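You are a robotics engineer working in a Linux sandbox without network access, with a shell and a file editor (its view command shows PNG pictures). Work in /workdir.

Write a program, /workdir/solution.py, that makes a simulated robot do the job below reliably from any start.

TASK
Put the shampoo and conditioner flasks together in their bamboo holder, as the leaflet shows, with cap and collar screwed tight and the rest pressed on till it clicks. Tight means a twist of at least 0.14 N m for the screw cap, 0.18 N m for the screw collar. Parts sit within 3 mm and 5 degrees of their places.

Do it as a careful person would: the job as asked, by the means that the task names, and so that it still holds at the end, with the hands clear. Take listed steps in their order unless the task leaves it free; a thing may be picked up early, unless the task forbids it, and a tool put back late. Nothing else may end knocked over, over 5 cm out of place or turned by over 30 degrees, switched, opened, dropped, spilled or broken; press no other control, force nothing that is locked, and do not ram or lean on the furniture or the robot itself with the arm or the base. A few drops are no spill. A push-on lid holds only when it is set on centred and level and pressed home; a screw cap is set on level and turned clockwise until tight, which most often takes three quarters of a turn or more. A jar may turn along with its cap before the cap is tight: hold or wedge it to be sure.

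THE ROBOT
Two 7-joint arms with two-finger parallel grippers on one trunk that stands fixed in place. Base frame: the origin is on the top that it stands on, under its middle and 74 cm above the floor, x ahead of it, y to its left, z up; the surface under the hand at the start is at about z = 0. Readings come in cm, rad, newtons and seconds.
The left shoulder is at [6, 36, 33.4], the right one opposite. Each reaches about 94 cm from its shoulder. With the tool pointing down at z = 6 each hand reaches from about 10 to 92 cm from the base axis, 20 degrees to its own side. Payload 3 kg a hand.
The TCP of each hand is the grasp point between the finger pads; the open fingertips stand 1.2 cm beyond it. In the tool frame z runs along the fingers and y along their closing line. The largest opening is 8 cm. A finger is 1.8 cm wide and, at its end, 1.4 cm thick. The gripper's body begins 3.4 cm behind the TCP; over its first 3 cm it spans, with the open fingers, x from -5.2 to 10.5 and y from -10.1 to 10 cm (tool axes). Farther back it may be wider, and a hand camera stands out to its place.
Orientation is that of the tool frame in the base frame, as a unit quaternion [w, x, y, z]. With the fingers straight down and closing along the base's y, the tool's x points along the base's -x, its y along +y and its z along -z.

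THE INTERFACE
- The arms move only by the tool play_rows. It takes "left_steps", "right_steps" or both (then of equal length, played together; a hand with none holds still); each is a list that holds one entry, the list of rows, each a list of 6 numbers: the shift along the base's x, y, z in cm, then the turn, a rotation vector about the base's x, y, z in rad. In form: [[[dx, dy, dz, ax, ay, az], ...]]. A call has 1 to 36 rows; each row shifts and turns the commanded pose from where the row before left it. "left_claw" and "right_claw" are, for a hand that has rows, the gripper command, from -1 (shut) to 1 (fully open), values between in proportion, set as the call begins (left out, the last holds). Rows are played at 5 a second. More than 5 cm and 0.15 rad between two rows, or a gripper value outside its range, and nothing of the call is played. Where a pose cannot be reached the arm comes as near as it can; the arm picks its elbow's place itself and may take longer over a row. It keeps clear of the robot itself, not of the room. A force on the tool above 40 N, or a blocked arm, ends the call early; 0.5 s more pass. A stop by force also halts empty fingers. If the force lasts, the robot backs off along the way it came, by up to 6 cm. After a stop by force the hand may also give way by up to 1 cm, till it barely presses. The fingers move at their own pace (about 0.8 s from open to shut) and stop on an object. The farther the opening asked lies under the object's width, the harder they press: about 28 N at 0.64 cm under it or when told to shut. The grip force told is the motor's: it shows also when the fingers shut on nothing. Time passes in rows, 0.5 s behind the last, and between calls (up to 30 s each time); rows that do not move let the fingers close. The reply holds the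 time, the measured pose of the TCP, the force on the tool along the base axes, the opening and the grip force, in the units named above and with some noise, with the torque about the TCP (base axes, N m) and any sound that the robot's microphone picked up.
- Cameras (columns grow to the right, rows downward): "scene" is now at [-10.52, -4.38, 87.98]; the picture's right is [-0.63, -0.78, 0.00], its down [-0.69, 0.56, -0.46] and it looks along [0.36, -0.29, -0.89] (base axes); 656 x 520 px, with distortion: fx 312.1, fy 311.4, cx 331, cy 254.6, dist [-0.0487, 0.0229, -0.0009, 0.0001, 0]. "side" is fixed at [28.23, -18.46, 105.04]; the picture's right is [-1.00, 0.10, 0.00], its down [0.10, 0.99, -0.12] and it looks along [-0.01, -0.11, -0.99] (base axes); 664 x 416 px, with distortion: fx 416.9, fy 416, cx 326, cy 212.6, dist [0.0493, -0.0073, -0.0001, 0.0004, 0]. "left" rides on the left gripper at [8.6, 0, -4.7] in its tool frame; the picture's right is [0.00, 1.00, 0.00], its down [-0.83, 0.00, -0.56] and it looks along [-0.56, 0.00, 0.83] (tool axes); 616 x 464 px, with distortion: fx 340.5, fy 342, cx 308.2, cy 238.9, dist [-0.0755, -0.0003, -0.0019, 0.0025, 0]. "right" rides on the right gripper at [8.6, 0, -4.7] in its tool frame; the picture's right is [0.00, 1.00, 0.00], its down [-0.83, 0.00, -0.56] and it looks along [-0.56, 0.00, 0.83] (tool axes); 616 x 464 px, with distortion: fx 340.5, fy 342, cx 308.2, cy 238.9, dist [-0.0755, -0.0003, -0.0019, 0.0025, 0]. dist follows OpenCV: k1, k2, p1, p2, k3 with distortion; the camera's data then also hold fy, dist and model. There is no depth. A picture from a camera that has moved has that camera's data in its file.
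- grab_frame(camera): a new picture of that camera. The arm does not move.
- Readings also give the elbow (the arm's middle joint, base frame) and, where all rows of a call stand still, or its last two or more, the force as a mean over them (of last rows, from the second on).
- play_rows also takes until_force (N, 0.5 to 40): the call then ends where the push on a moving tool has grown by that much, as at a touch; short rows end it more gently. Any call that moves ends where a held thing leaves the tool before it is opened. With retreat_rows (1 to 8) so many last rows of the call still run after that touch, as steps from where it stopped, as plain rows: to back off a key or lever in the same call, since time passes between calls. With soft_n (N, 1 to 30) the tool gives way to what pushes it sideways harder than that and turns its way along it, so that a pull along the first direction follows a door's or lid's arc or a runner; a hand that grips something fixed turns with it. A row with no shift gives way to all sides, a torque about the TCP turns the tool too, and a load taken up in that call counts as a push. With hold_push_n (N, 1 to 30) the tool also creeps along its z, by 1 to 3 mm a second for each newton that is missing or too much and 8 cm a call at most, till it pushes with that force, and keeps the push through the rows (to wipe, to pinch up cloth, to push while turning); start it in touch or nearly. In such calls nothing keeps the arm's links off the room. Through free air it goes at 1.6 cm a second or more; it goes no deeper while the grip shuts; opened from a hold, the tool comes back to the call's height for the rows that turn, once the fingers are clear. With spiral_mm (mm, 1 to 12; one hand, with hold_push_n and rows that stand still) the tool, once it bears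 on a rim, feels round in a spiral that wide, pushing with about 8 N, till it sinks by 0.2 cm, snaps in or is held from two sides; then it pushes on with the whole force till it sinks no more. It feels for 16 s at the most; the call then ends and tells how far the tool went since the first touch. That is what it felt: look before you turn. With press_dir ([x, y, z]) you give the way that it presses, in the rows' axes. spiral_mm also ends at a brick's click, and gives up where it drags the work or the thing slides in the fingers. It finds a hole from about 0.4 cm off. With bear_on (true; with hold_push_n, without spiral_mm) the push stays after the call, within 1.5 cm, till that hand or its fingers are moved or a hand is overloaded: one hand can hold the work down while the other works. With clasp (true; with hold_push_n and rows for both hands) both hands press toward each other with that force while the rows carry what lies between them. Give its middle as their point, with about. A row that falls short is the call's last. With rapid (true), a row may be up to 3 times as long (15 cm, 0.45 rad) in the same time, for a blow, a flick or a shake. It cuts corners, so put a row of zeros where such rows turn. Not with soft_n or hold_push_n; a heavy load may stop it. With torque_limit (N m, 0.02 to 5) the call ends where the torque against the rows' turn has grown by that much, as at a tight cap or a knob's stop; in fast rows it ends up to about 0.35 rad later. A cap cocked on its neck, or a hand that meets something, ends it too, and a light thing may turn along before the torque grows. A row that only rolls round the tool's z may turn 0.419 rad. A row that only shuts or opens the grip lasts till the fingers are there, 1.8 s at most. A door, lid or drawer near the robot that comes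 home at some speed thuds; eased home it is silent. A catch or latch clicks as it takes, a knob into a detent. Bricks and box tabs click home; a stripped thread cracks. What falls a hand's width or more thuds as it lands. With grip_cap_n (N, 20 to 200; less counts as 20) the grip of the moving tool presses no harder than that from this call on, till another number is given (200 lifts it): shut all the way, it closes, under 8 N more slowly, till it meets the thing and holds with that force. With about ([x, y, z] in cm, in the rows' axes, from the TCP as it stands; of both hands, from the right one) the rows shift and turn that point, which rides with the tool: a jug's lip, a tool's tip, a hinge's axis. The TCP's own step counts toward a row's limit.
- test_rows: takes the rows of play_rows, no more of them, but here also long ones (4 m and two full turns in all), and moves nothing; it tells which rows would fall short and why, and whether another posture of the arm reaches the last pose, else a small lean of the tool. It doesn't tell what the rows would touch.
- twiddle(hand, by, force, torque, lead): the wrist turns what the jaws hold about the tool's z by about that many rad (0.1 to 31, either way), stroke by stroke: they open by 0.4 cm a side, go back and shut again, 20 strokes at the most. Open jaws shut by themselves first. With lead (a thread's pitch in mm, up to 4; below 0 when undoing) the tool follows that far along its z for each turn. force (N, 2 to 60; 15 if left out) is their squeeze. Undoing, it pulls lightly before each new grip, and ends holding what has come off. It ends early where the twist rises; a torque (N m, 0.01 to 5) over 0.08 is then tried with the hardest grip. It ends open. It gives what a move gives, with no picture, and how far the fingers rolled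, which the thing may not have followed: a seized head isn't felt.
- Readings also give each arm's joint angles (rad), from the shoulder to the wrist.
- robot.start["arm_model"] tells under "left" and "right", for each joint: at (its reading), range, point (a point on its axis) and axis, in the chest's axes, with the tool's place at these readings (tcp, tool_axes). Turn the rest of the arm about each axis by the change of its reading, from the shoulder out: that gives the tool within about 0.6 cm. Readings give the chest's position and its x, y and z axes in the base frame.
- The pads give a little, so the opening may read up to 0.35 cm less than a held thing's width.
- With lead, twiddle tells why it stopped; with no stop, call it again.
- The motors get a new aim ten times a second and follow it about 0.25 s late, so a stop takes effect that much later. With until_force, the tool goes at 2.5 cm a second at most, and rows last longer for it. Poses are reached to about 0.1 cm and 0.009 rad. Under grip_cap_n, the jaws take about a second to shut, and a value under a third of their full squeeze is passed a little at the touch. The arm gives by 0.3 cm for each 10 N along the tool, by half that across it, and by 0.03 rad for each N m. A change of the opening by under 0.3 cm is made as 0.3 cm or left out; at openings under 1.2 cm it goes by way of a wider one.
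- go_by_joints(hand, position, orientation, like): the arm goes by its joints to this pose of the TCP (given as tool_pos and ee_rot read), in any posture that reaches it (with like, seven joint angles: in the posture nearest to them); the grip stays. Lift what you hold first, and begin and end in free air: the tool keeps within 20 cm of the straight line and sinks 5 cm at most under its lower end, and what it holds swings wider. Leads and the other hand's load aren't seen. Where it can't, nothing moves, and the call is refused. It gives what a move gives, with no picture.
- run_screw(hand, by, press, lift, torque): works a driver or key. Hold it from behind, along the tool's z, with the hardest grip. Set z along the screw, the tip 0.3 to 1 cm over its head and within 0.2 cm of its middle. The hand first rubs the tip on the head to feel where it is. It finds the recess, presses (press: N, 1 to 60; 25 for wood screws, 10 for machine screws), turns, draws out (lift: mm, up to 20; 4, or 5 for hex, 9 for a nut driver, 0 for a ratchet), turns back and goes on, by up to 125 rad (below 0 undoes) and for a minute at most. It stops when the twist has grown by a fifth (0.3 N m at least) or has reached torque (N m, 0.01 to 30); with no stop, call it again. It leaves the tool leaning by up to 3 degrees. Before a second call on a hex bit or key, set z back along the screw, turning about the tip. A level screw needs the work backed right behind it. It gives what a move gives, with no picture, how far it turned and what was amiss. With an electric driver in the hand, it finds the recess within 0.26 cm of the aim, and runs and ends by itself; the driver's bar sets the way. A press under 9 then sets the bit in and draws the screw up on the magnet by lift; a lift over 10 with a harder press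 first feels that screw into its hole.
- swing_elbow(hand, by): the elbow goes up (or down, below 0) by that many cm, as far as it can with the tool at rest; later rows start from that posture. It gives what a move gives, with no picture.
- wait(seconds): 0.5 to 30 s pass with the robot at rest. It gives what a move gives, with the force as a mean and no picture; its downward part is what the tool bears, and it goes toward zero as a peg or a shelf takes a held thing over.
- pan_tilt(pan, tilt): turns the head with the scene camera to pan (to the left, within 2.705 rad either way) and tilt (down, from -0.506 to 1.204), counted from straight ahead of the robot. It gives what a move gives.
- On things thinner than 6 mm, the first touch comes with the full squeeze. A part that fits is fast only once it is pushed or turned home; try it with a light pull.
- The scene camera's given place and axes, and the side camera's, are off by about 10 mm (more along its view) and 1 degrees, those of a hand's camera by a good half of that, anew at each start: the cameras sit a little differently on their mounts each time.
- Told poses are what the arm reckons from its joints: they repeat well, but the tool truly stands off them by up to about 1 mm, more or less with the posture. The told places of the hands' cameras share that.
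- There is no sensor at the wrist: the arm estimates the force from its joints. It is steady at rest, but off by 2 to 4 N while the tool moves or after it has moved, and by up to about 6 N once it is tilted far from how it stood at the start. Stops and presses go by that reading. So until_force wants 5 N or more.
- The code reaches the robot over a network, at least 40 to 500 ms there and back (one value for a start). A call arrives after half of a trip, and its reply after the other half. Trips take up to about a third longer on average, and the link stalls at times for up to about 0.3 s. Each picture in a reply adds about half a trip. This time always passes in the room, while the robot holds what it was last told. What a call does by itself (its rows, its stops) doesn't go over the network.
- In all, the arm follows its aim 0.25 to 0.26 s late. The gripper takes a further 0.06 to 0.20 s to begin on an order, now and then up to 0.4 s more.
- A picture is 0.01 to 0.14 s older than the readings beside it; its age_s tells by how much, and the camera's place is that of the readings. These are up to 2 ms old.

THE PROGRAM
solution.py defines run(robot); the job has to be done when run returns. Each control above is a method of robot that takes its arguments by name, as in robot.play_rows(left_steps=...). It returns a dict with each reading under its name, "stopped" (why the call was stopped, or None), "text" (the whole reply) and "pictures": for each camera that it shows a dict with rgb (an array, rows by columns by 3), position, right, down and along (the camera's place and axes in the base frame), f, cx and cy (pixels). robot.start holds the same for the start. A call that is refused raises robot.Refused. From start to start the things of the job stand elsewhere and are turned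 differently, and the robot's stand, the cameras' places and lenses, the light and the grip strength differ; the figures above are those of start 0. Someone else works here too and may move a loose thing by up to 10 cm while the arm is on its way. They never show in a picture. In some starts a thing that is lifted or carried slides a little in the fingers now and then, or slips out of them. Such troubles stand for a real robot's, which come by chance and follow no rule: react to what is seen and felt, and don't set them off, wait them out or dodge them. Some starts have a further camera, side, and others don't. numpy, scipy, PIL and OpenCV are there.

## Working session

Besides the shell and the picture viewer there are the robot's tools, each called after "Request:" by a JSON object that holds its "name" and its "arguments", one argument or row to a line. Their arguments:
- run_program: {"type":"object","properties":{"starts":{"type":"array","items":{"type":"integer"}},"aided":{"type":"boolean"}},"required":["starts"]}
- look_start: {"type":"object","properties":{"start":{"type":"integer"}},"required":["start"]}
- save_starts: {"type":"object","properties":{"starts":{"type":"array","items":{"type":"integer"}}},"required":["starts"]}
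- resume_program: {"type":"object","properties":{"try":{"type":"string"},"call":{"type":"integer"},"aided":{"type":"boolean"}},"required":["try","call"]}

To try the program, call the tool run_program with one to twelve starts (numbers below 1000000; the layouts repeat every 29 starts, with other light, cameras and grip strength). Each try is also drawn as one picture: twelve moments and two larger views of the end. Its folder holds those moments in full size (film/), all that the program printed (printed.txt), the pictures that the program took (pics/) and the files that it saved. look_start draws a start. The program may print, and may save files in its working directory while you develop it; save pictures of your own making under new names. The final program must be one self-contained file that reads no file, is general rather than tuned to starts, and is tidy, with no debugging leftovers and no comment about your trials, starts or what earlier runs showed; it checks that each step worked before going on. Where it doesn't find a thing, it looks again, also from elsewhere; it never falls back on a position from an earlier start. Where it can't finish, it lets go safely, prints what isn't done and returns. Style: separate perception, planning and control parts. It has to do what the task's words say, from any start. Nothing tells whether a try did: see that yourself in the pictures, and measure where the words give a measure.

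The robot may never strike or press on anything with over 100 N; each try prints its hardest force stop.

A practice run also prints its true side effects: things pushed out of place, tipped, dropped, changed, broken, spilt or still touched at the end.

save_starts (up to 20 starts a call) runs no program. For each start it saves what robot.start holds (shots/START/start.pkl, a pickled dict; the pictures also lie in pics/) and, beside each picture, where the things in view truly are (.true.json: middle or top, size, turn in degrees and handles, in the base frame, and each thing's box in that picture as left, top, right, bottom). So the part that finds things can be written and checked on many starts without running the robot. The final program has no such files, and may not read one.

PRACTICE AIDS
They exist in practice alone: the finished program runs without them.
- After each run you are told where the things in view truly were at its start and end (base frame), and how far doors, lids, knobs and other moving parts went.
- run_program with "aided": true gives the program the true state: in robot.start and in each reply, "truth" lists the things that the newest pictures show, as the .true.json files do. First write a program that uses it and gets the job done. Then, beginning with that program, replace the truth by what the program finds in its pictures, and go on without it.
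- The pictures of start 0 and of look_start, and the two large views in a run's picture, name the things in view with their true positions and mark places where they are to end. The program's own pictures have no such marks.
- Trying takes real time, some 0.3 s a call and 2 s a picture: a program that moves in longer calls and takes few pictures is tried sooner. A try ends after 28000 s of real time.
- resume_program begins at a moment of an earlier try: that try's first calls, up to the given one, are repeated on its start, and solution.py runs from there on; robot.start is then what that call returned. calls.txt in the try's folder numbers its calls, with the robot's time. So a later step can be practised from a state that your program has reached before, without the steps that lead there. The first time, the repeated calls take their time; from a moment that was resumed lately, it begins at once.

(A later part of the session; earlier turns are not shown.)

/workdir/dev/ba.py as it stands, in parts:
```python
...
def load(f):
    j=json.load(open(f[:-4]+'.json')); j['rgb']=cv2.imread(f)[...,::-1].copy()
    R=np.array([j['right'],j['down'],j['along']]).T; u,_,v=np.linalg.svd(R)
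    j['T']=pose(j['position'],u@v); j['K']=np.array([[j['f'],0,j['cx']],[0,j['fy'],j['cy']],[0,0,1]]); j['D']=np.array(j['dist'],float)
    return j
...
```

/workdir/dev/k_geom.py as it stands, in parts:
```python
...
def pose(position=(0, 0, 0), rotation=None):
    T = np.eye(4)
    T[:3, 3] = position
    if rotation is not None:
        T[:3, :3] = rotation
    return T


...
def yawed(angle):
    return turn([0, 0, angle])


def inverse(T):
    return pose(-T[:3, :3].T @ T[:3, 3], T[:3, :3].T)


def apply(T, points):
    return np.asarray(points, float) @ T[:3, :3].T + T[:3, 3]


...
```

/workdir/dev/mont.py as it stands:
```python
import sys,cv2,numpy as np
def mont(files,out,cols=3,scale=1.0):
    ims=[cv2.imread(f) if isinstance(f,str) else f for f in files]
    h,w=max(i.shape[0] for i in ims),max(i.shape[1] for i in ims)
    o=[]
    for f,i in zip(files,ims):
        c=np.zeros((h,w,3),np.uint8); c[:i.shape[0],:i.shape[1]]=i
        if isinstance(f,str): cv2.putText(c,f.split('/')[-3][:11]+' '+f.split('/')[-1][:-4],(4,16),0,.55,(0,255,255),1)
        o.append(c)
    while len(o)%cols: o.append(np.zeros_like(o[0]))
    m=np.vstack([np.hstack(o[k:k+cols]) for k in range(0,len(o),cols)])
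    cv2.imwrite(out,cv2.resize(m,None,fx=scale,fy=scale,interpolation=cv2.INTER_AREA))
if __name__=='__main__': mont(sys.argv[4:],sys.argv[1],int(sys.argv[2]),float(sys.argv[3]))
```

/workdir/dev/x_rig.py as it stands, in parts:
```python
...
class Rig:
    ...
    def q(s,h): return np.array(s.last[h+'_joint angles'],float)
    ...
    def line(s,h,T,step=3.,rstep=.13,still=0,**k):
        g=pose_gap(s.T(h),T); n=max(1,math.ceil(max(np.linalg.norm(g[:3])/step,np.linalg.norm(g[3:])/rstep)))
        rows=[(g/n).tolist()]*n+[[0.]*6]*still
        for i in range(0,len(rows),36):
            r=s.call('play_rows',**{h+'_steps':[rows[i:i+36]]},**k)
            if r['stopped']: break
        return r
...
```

View /tmp/m1.png

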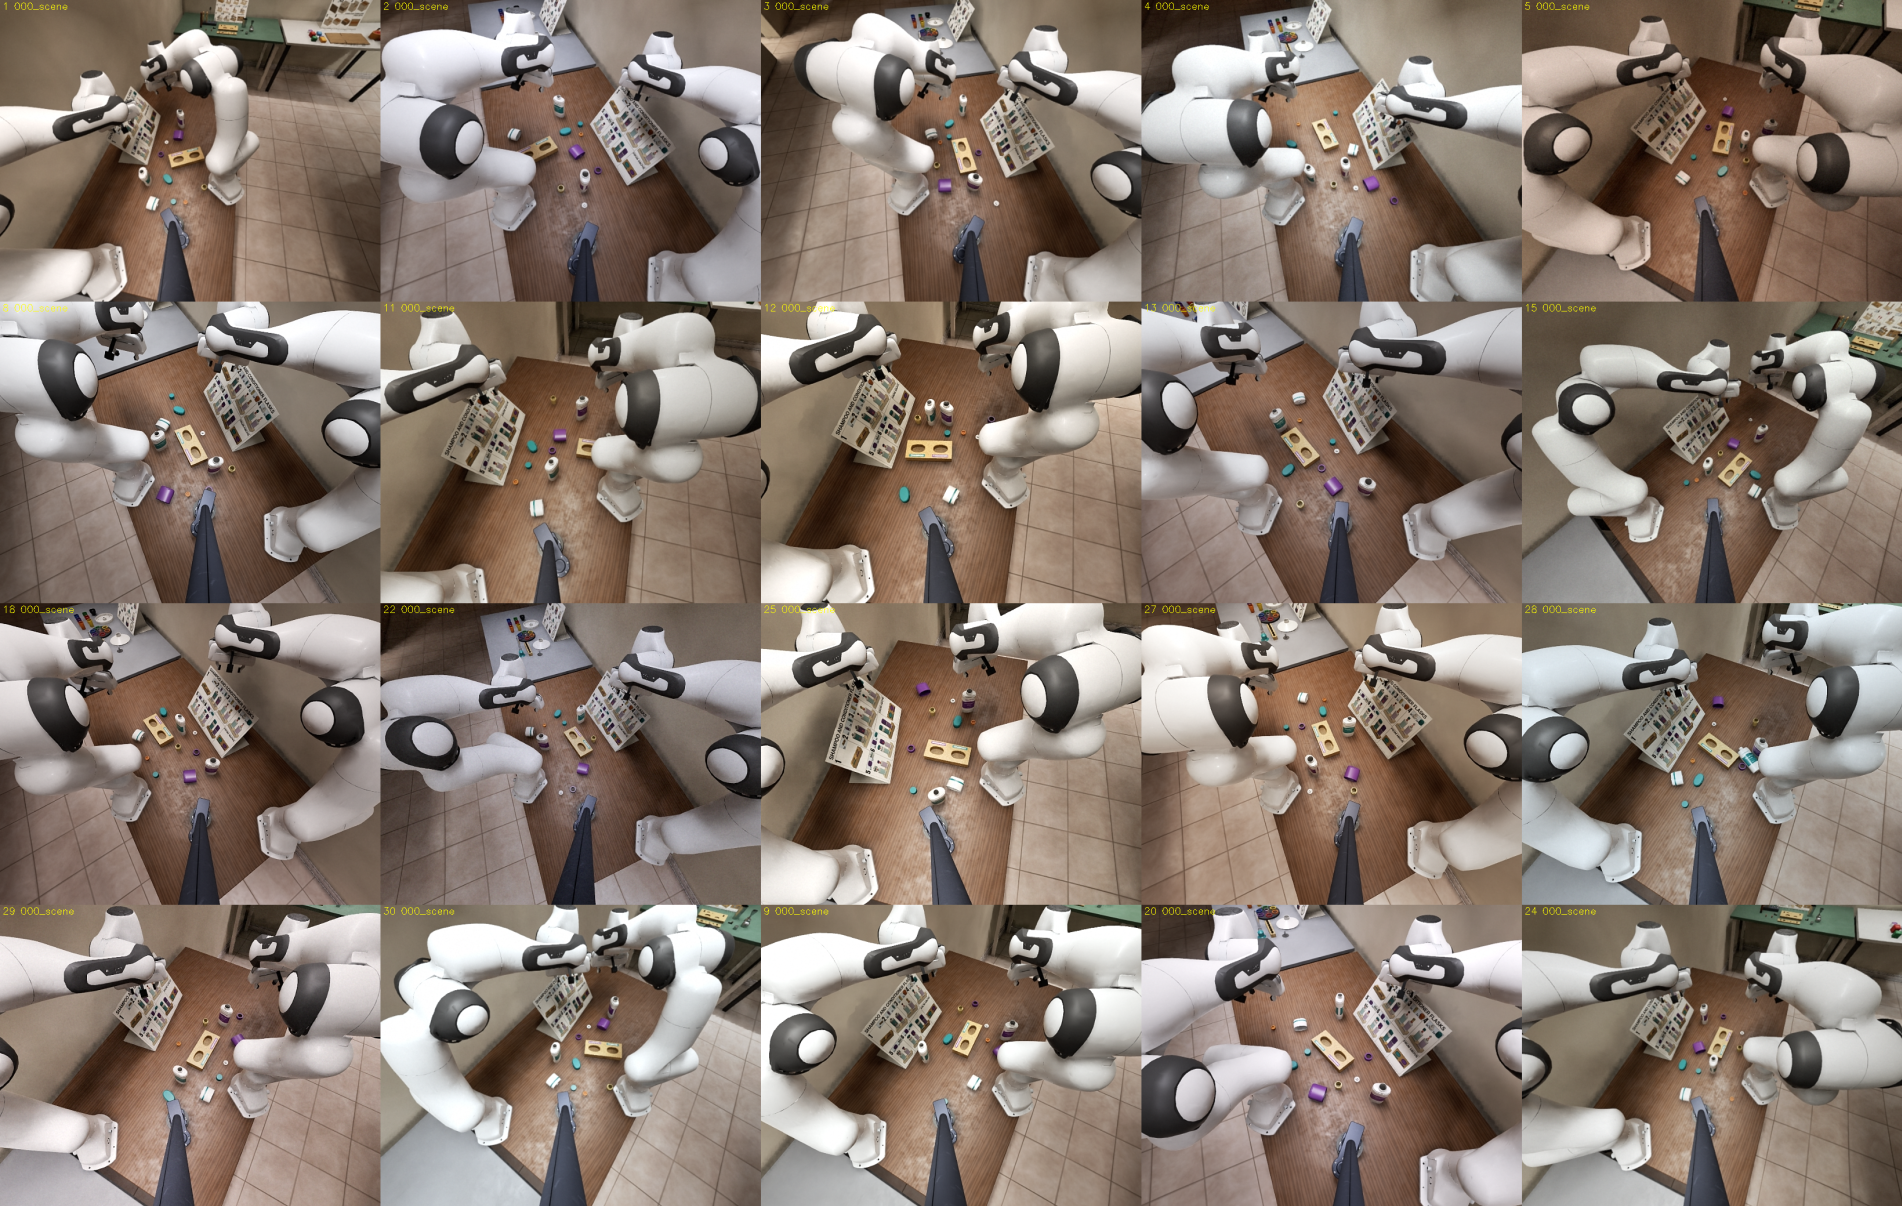

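```bash
cd /workdir; cat runs/009_start17/printed.txt | cut -c1-420 | tail -42; cut -c1-200 runs/009_start17/calls.txt | tail -50; ls runs/010_start17
```

```text
[0.03 0.   0.  ] [0.    0.    0.    0.001 0.003 0.   ] [0.    0.    0.    0.001 0.003 0.   ]
[0.06 0.   0.  ] [ 0.06  -0.01  -0.04   0.001  0.003  0.   ] [ 0.06  -0.01  -0.03   0.001  0.003  0.   ]
[0.09 0.   0.  ] [ 0.06  -0.01  -0.03   0.001  0.003  0.   ] [ 0.06  -0.01  -0.03   0.001  0.003  0.   ]
[0.12 0.   0.  ] [ 0.06  -0.01  -0.03   0.001  0.003  0.   ] [ 0.06 -0.01 -0.03  0.    0.    0.  ]
[0.09 0.   0.  ] [ 0.05  -0.01  -0.03   0.001  0.003  0.   ] [ 0.06  -0.01  -0.03   0.001  0.003  0.   ]
[0.06 0.   0.  ] [ 0.06  -0.01  -0.03   0.001  0.003  0.   ] [ 0.06  -0.01  -0.03   0.001  0.003  0.   ]
[0.03 0.   0.  ] [ 0.06  -0.01  -0.03   0.001  0.003  0.   ] [ 0.06  -0.01  -0.03   0.001  0.003  0.   ]
[0. 0. 0.] [0.   0.03 0.01 0.   0.   0.  ] [0.    0.02  0.    0.001 0.003 0.   ]
[0.  0.1 0. ] [ 0.03  0.13 -0.02  0.    0.    0.  ] [ 0.03   0.13  -0.02   0.001  0.003  0.   ]
[0. 0. 0.] [-0.01   0.01  -0.02   0.001  0.003  0.   ] [-0.01   0.01  -0.03   0.001  0.003  0.   ]
[0. 0. 1.] [-5.00e-02  2.00e-02  1.04e+00  1.00e-03  3.00e-03  0.00e+00] [-4.00e-02  2.00e-02  1.03e+00  1.00e-03  3.00e-03  0.00e+00]
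[0. 0. 0.] [0.02 0.02 0.02 0.   0.   0.  ] [0.01  0.02  0.02  0.001 0.003 0.   ]
aim [ 40.9  -26.4   19.05]
down t=216.9 p=[40.91, -26.38, 19.61] F=[-0.1, 0.1, 0.5] M=[-0.17, -0.07, 0.13] open=1.14 g=36.9 stop=stopped in row 8 (right hand): the force on the tool changed by as much as  []
push t=218.8 p=[41.12, -26.31, 19.1] F=[-3.7, 0.8, 26.1] M=[-0.13, -0.03, 0.07] open=1.14 g=36.7 stop= ['heard: snap']
   TRUTH nozzle insert [40.9, -26.4, 17.9] 174.0 0 [16.9, 18.9]
   TRUTH inner vial [40.9, -26.4, 15.2] -13.0 0 [12.8, 17.5]
   TRUTH flask holder [36.8, -23.1, 2.1] -45.0 0 [0.0, 4.2]
grip screw cap t=230.9 p=[23.59, 6.31, 2.12] F=[-0.8, 0.3, 0.3] M=[-0.04, -0.11, 0.24] open=2.91 g=36.9 stop= []
lifted t=232.8 p=[23.59, 6.38, 13.94] F=[-0.5, 0.4, -0.5] M=[-0.1, -0.09, 0.0] open=2.91 g=37.2 stop= []
   TRUTH screw cap [33.4, -19.2, 21.3] -135.0 0 [20.1, 22.4]
aim [ 33.4 -19.2  17.2]
down t=241.1 p=[33.39, -19.2, 17.92] F=[-0.1, -0.3, 1.1] M=[-0.09, -0.04, 0.03] open=2.91 g=36.9 stop=stopped in row 13 (right hand): the force on the tool changed by as much as []
   TRUTH screw cap [33.4, -19.2, 17.0] -135.0 0 [15.8, 18.1]
   TRUTH shampoo flask [33.4, -19.2, 8.9] 136.0 0 [1.3, 16.4]
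   TRUTH flask holder [36.8, -23.1, 2.1] -45.0 0 [0.0, 4.2]
twiddle t=293.2 p=[33.56, -19.09, 17.4] F=[-0.4, 0.5, 0.8] M=[-0.14, -0.03, 0.06] open=4.54 g=0.1 stop=the twist at the wrist rose to the torque asked for ['fingers rolled: 12.025', 'strokes: 6', 'stopped: the twist at the wrist rose to the torque asked for']
   TRUTH screw cap [33.4, -19.2, 16.4] -136.0 0 [15.2, 17.5]
   TRUTH shampoo flask [33.4, -19.2, 8.9] 135.0 0 [1.3, 16.4]
   TRUTH flask holder [36.8, -23.1, 2.1] -45.0 0 [0.0, 4.2]
grip screw collar t=307.5 p=[38.77, -45.26, 1.64] F=[0.9, 0.1, 1.4] M=[-0.06, 0.12, 0.08] open=3.61 g=36.8 stop= []
lifted t=310.0 p=[38.83, -45.29, 13.54] F=[0.9, 0.2, -0.6] M=[-0.02, 0.08, -0.07] open=3.61 g=37.2 stop= []
   TRUTH screw collar [40.7, -26.6, 20.9] -15.0 0 [20.0, 21.7]
aim [ 40.8 -26.5  16.7]
down t=321.4 p=[40.82, -26.51, 18.24] F=[0.4, -0.2, 0.3] M=[-0.04, -0.02, 0.18] open=3.61 g=37.1 stop=stopped in row 11 (right hand): the force on the tool changed by as much as []
   TRUTH screw collar [40.8, -26.6, 17.4] -15.0 3 [16.5, 18.4]
   TRUTH conditioner flask [40.8, -26.5, 8.9] 135.0 0 [1.3, 16.4]
   TRUTH flask holder [36.8, -23.1, 2.1] -45.0 0 [0.0, 4.2]
twiddle t=377.2 p=[40.87, -26.47, 17.51] F=[-0.1, 0.3, 2.0] M=[-0.02, -0.07, 0.11] open=5.53 g=0.1 stop= ['fingers rolled: 14.992', 'strokes: 6']
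   TRUTH screw collar [40.8, -26.5, 16.1] -153.0 0 [15.2, 16.9]
   TRUTH conditioner flask [40.8, -26.5, 8.9] 133.0 0 [1.3, 16.4]
   TRUTH flask holder [36.8, -23.1, 2.1] -45.0 0 [0.0, 4.2]
88 193.1 s wait
89 194.2 s play_rows
90 196.1 s wait
91 197.2 s play_rows
92 199.1 s wait
93 200.2 s play_rows
94 202.2 s wait
95 203.2 s play_rows
96 205.2 s wait
97 206.4 s play_rows
98 208.3 s wait
99 209.4 s play_rows
100 211.3 s wait
101 212.4 s play_rows
102 214.3 s wait
103 216.9 s play_rows
104 218.8 s play_rows
105 221.3 s play_rows
106 222.6 s play_rows
107 223.0 s grab_frame
108 224.6 s play_rows
109 227.1 s go_by_joints
110 227.5 s grab_frame
111 229.4 s play_rows
112 230.9 s play_rows
113 232.8 s play_rows
114 235.4 s go_by_joints
115 236.9 s play_rows
116 237.4 s grab_frame
117 241.1 s play_rows
118 241.4 s grab_frame
119 293.2 s twiddle
120 294.7 s play_rows
121 295.1 s grab_frame
122 296.7 s play_rows
123 299.3 s go_by_joints
124 303.0 s go_by_joints
125 303.4 s grab_frame
126 305.6 s play_rows
127 307.5 s play_rows
128 310.0 s play_rows
129 312.9 s go_by_joints
130 316.1 s go_by_joints
131 317.7 s play_rows
132 318.1 s grab_frame
133 321.4 s play_rows
134 321.8 s grab_frame
135 377.2 s twiddle
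136 378.7 s play_rows
137 379.1 s grab_frame
calls.txt
film
film.png
pics
printed.txt
solution.py
```

```bash
cd /workdir; cat runs/010_start17/printed.txt | cut -c1-420 | tail -32; python3 dev/mont.py /tmp/m2.png 4 0.75 $(ls runs/009_start17/pics/*_right.png runs/010_start17/pics/*_right.png | tail -16)
```

```text
grip oval compartment t=429.6 p=[18.54, -11.1, 2.21] F=[0.0, 1.0, -0.4] M=[-0.07, -0.29, 0.33] open=6.8 g=36.6 stop= []
lifted t=431.6 p=[18.43, -11.17, 14.1] F=[0.4, 0.5, -2.3] M=[-0.15, -0.18, 0.13] open=6.8 g=37.3 stop= []
   TRUTH oval compartment [18.4, -11.3, 14.0] 138.0 90 [11.8, 16.1]
0 5.316823319691751 [ 0.83 -0.61 -0.26  2.95  2.69  0.03 -2.91]
3.141592653589793 1.0721566296730451 [-0.7   0.05  1.33  2.36 -0.14  1.61 -3.21]
   TRUTH oval compartment [33.3, -19.2, 22.7] -46.0 0 [19.9, 25.4]
   TRUTH shampoo flask [33.4, -19.2, 8.9] 134.0 0 [1.3, 16.4]
   TRUTH oval compartment [33.4, -19.2, 18.1] -46.0 0 [15.4, 20.8]
   TRUTH shampoo flask [33.4, -19.2, 8.9] 134.0 0 [1.3, 16.4]
aim [ 33.4 -19.2  16.8]
down t=446.4 p=[33.43, -19.14, 17.07] F=[-0.6, 0.9, 0.9] M=[0.04, -0.3, 0.29] open=6.8 g=36.9 stop=stopped in row 7 (right hand): the force on the tool changed by as much as  []
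   TRUTH oval compartment [33.4, -19.2, 16.9] -46.0 0 [14.2, 19.7]
   TRUTH shampoo flask [33.4, -19.2, 8.9] 134.0 0 [1.3, 16.4]
push t=448.3 p=[33.55, -19.07, 16.91] F=[-2.2, -0.7, 31.0] M=[-0.01, -0.16, 0.34] open=6.8 g=36.6 stop= ['heard: snap']
   TRUTH oval compartment [33.5, -19.1, 16.8] -46.0 0 [14.1, 19.5]
   TRUTH shampoo flask [33.5, -19.2, 8.8] 134.0 0 [1.3, 16.4]
   TRUTH oval compartment [33.5, -19.2, 16.8] -46.0 0 [14.1, 19.5]
   TRUTH shampoo flask [33.5, -19.2, 8.9] 134.0 0 [1.3, 16.4]
   TRUTH flask holder [36.8, -23.1, 2.1] -45.0 0 [0.0, 4.2]
[np.float64(-4.0)]
Traceback (most recent call last):
  File "solution.py", line 475, in run
    T,q=g.choose(h,[P@G for G in Gs],tool_spheres(8),[n]); G=inverse(P)@T
        ~~~~~~~~^^^^^^^^^^^^^^^^^^^^^^^^^^^^^^^^^^^^^^^^^
  File "solution.py", line 447, in choose
    return best[1:]
           ~~~~^^^^
TypeError: 'NoneType' object is not subscriptable
```

View /tmp/m2.png

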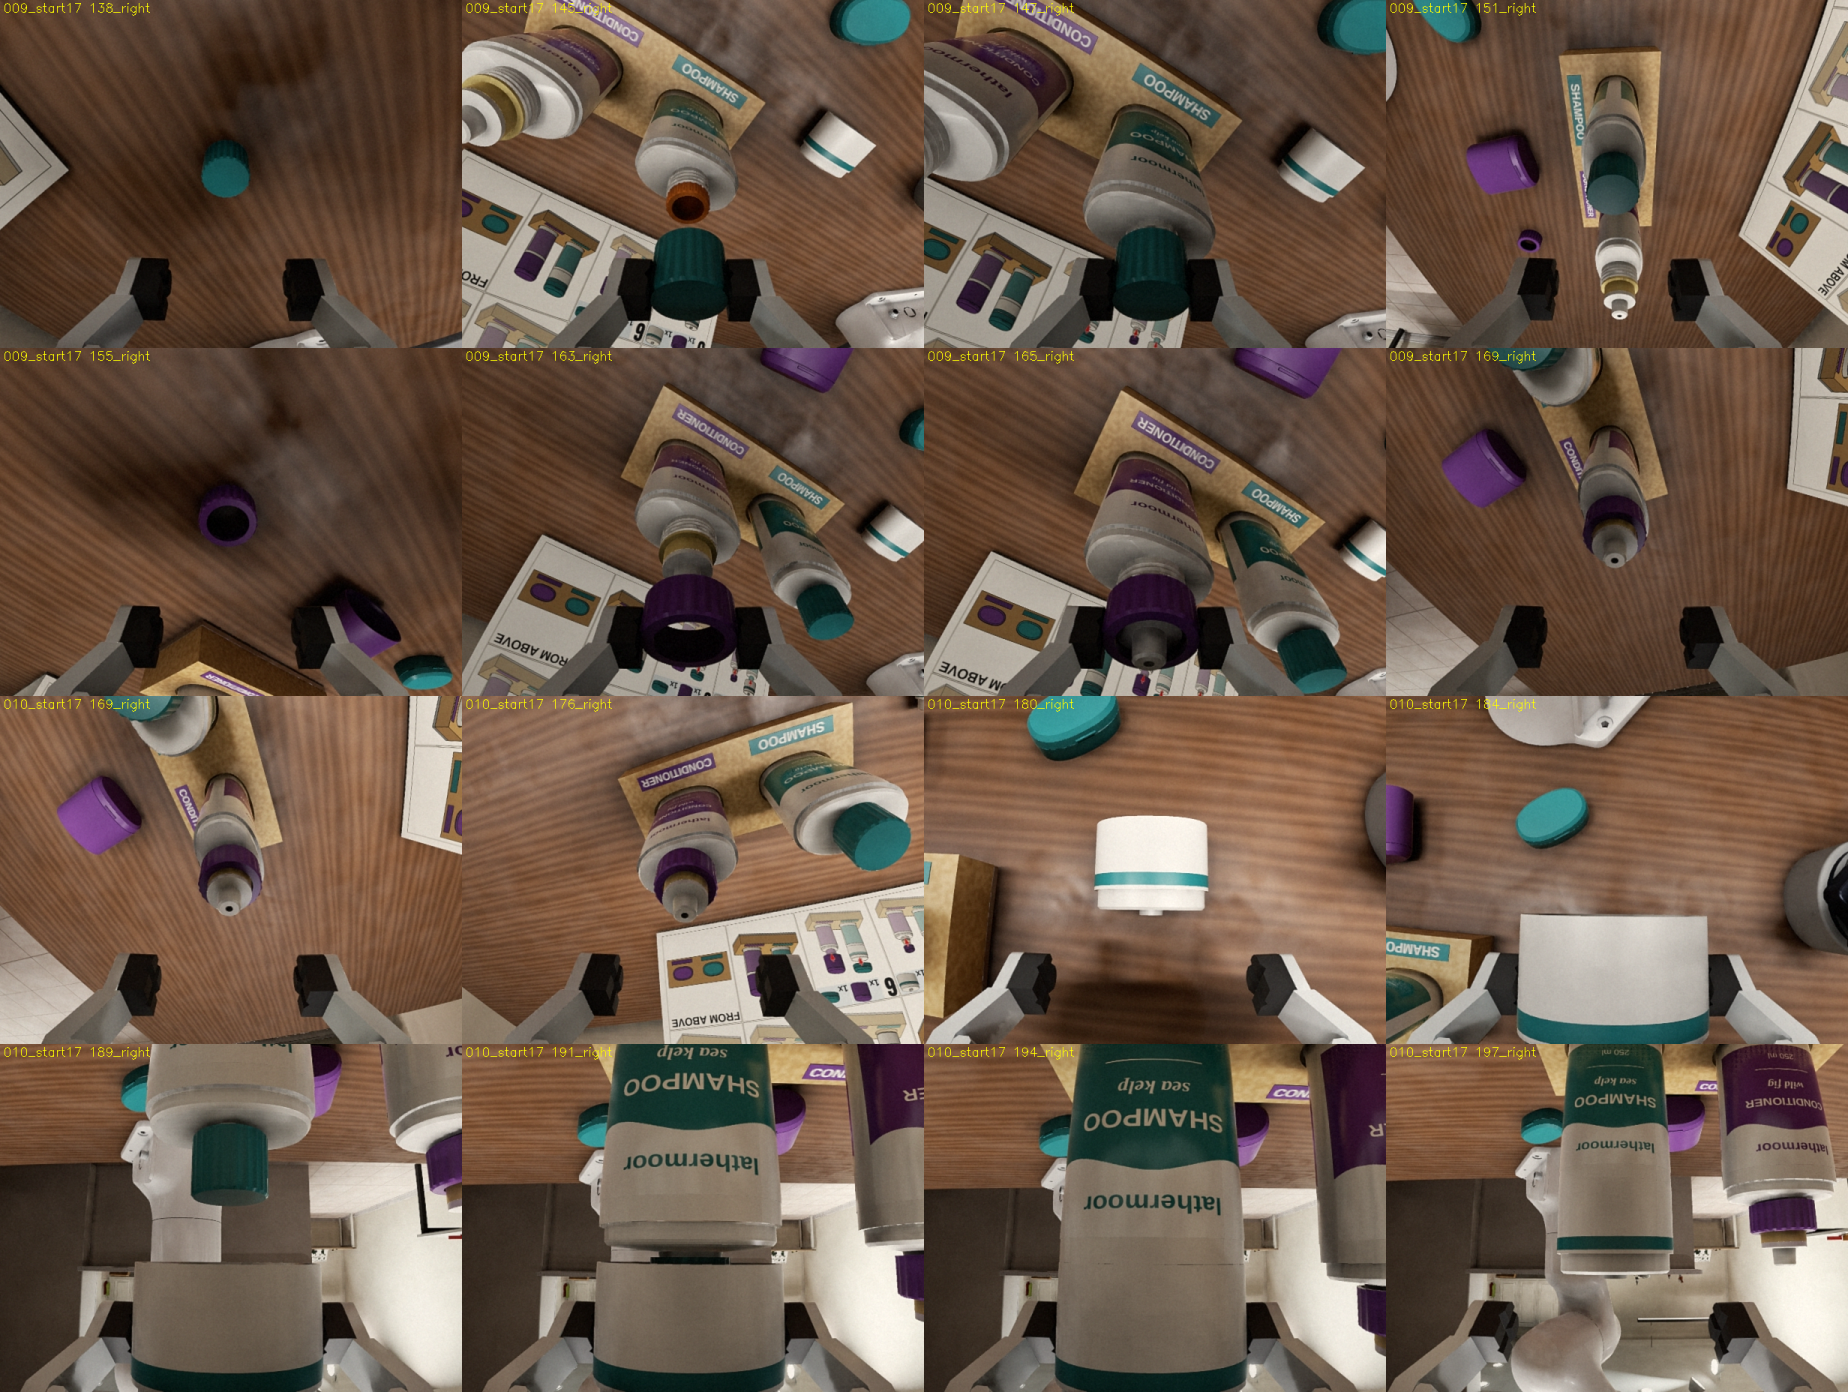

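```bash
cd /workdir; cat > /tmp/top.py <<'E'
import sys; sys.path.insert(0,'dev')
from ba import *
from mont import mont
ims=[]
for i in list(range(0,29,2))+[25,27,21]:
    p=load(f'shots/{i}/pics/000_scene.png'); th={t['name']:t for t in json.load(open(f'shots/{i}/pics/000_scene.true.json'))['things']}
    X,Y=np.meshgrid(np.arange(110,-50,-.5),np.arange(90,-90,-.5),indexing='ij'); P=np.stack([X,Y,0*X],-1).reshape(-1,3)
    C=apply(inverse(p['T']),P); uv=cv2.projectPoints(C,np.zeros(3),np.zeros(3),p['K'],p['D'])[0].reshape(*X.shape,2).astype(np.float32)
    im=cv2.remap(p['rgb'][...,::-1],uv[...,0],uv[...,1],1)
    px=lambda q:(int((90-q[1])*2),int((110-q[0])*2))
    L=th['leaflet']; B=pose(L['centre'],yawed(math.radians(L['yaw'])))
    a,b=apply(B,[[-120,15,0],[120,15,0]]); cv2.line(im,px(a),px(b),(0,255,0),1)
    for y in(-36,36): cv2.circle(im,px((6,y)),44,(0,0,255),1)
    cv2.putText(im,str(i),(4,20),0,.7,(0,255,255),2); ims.append(im)
mont(ims,'/tmp/m1.png',6,.88)
E
python3 /tmp/top.py
```

```text
(no output)
```

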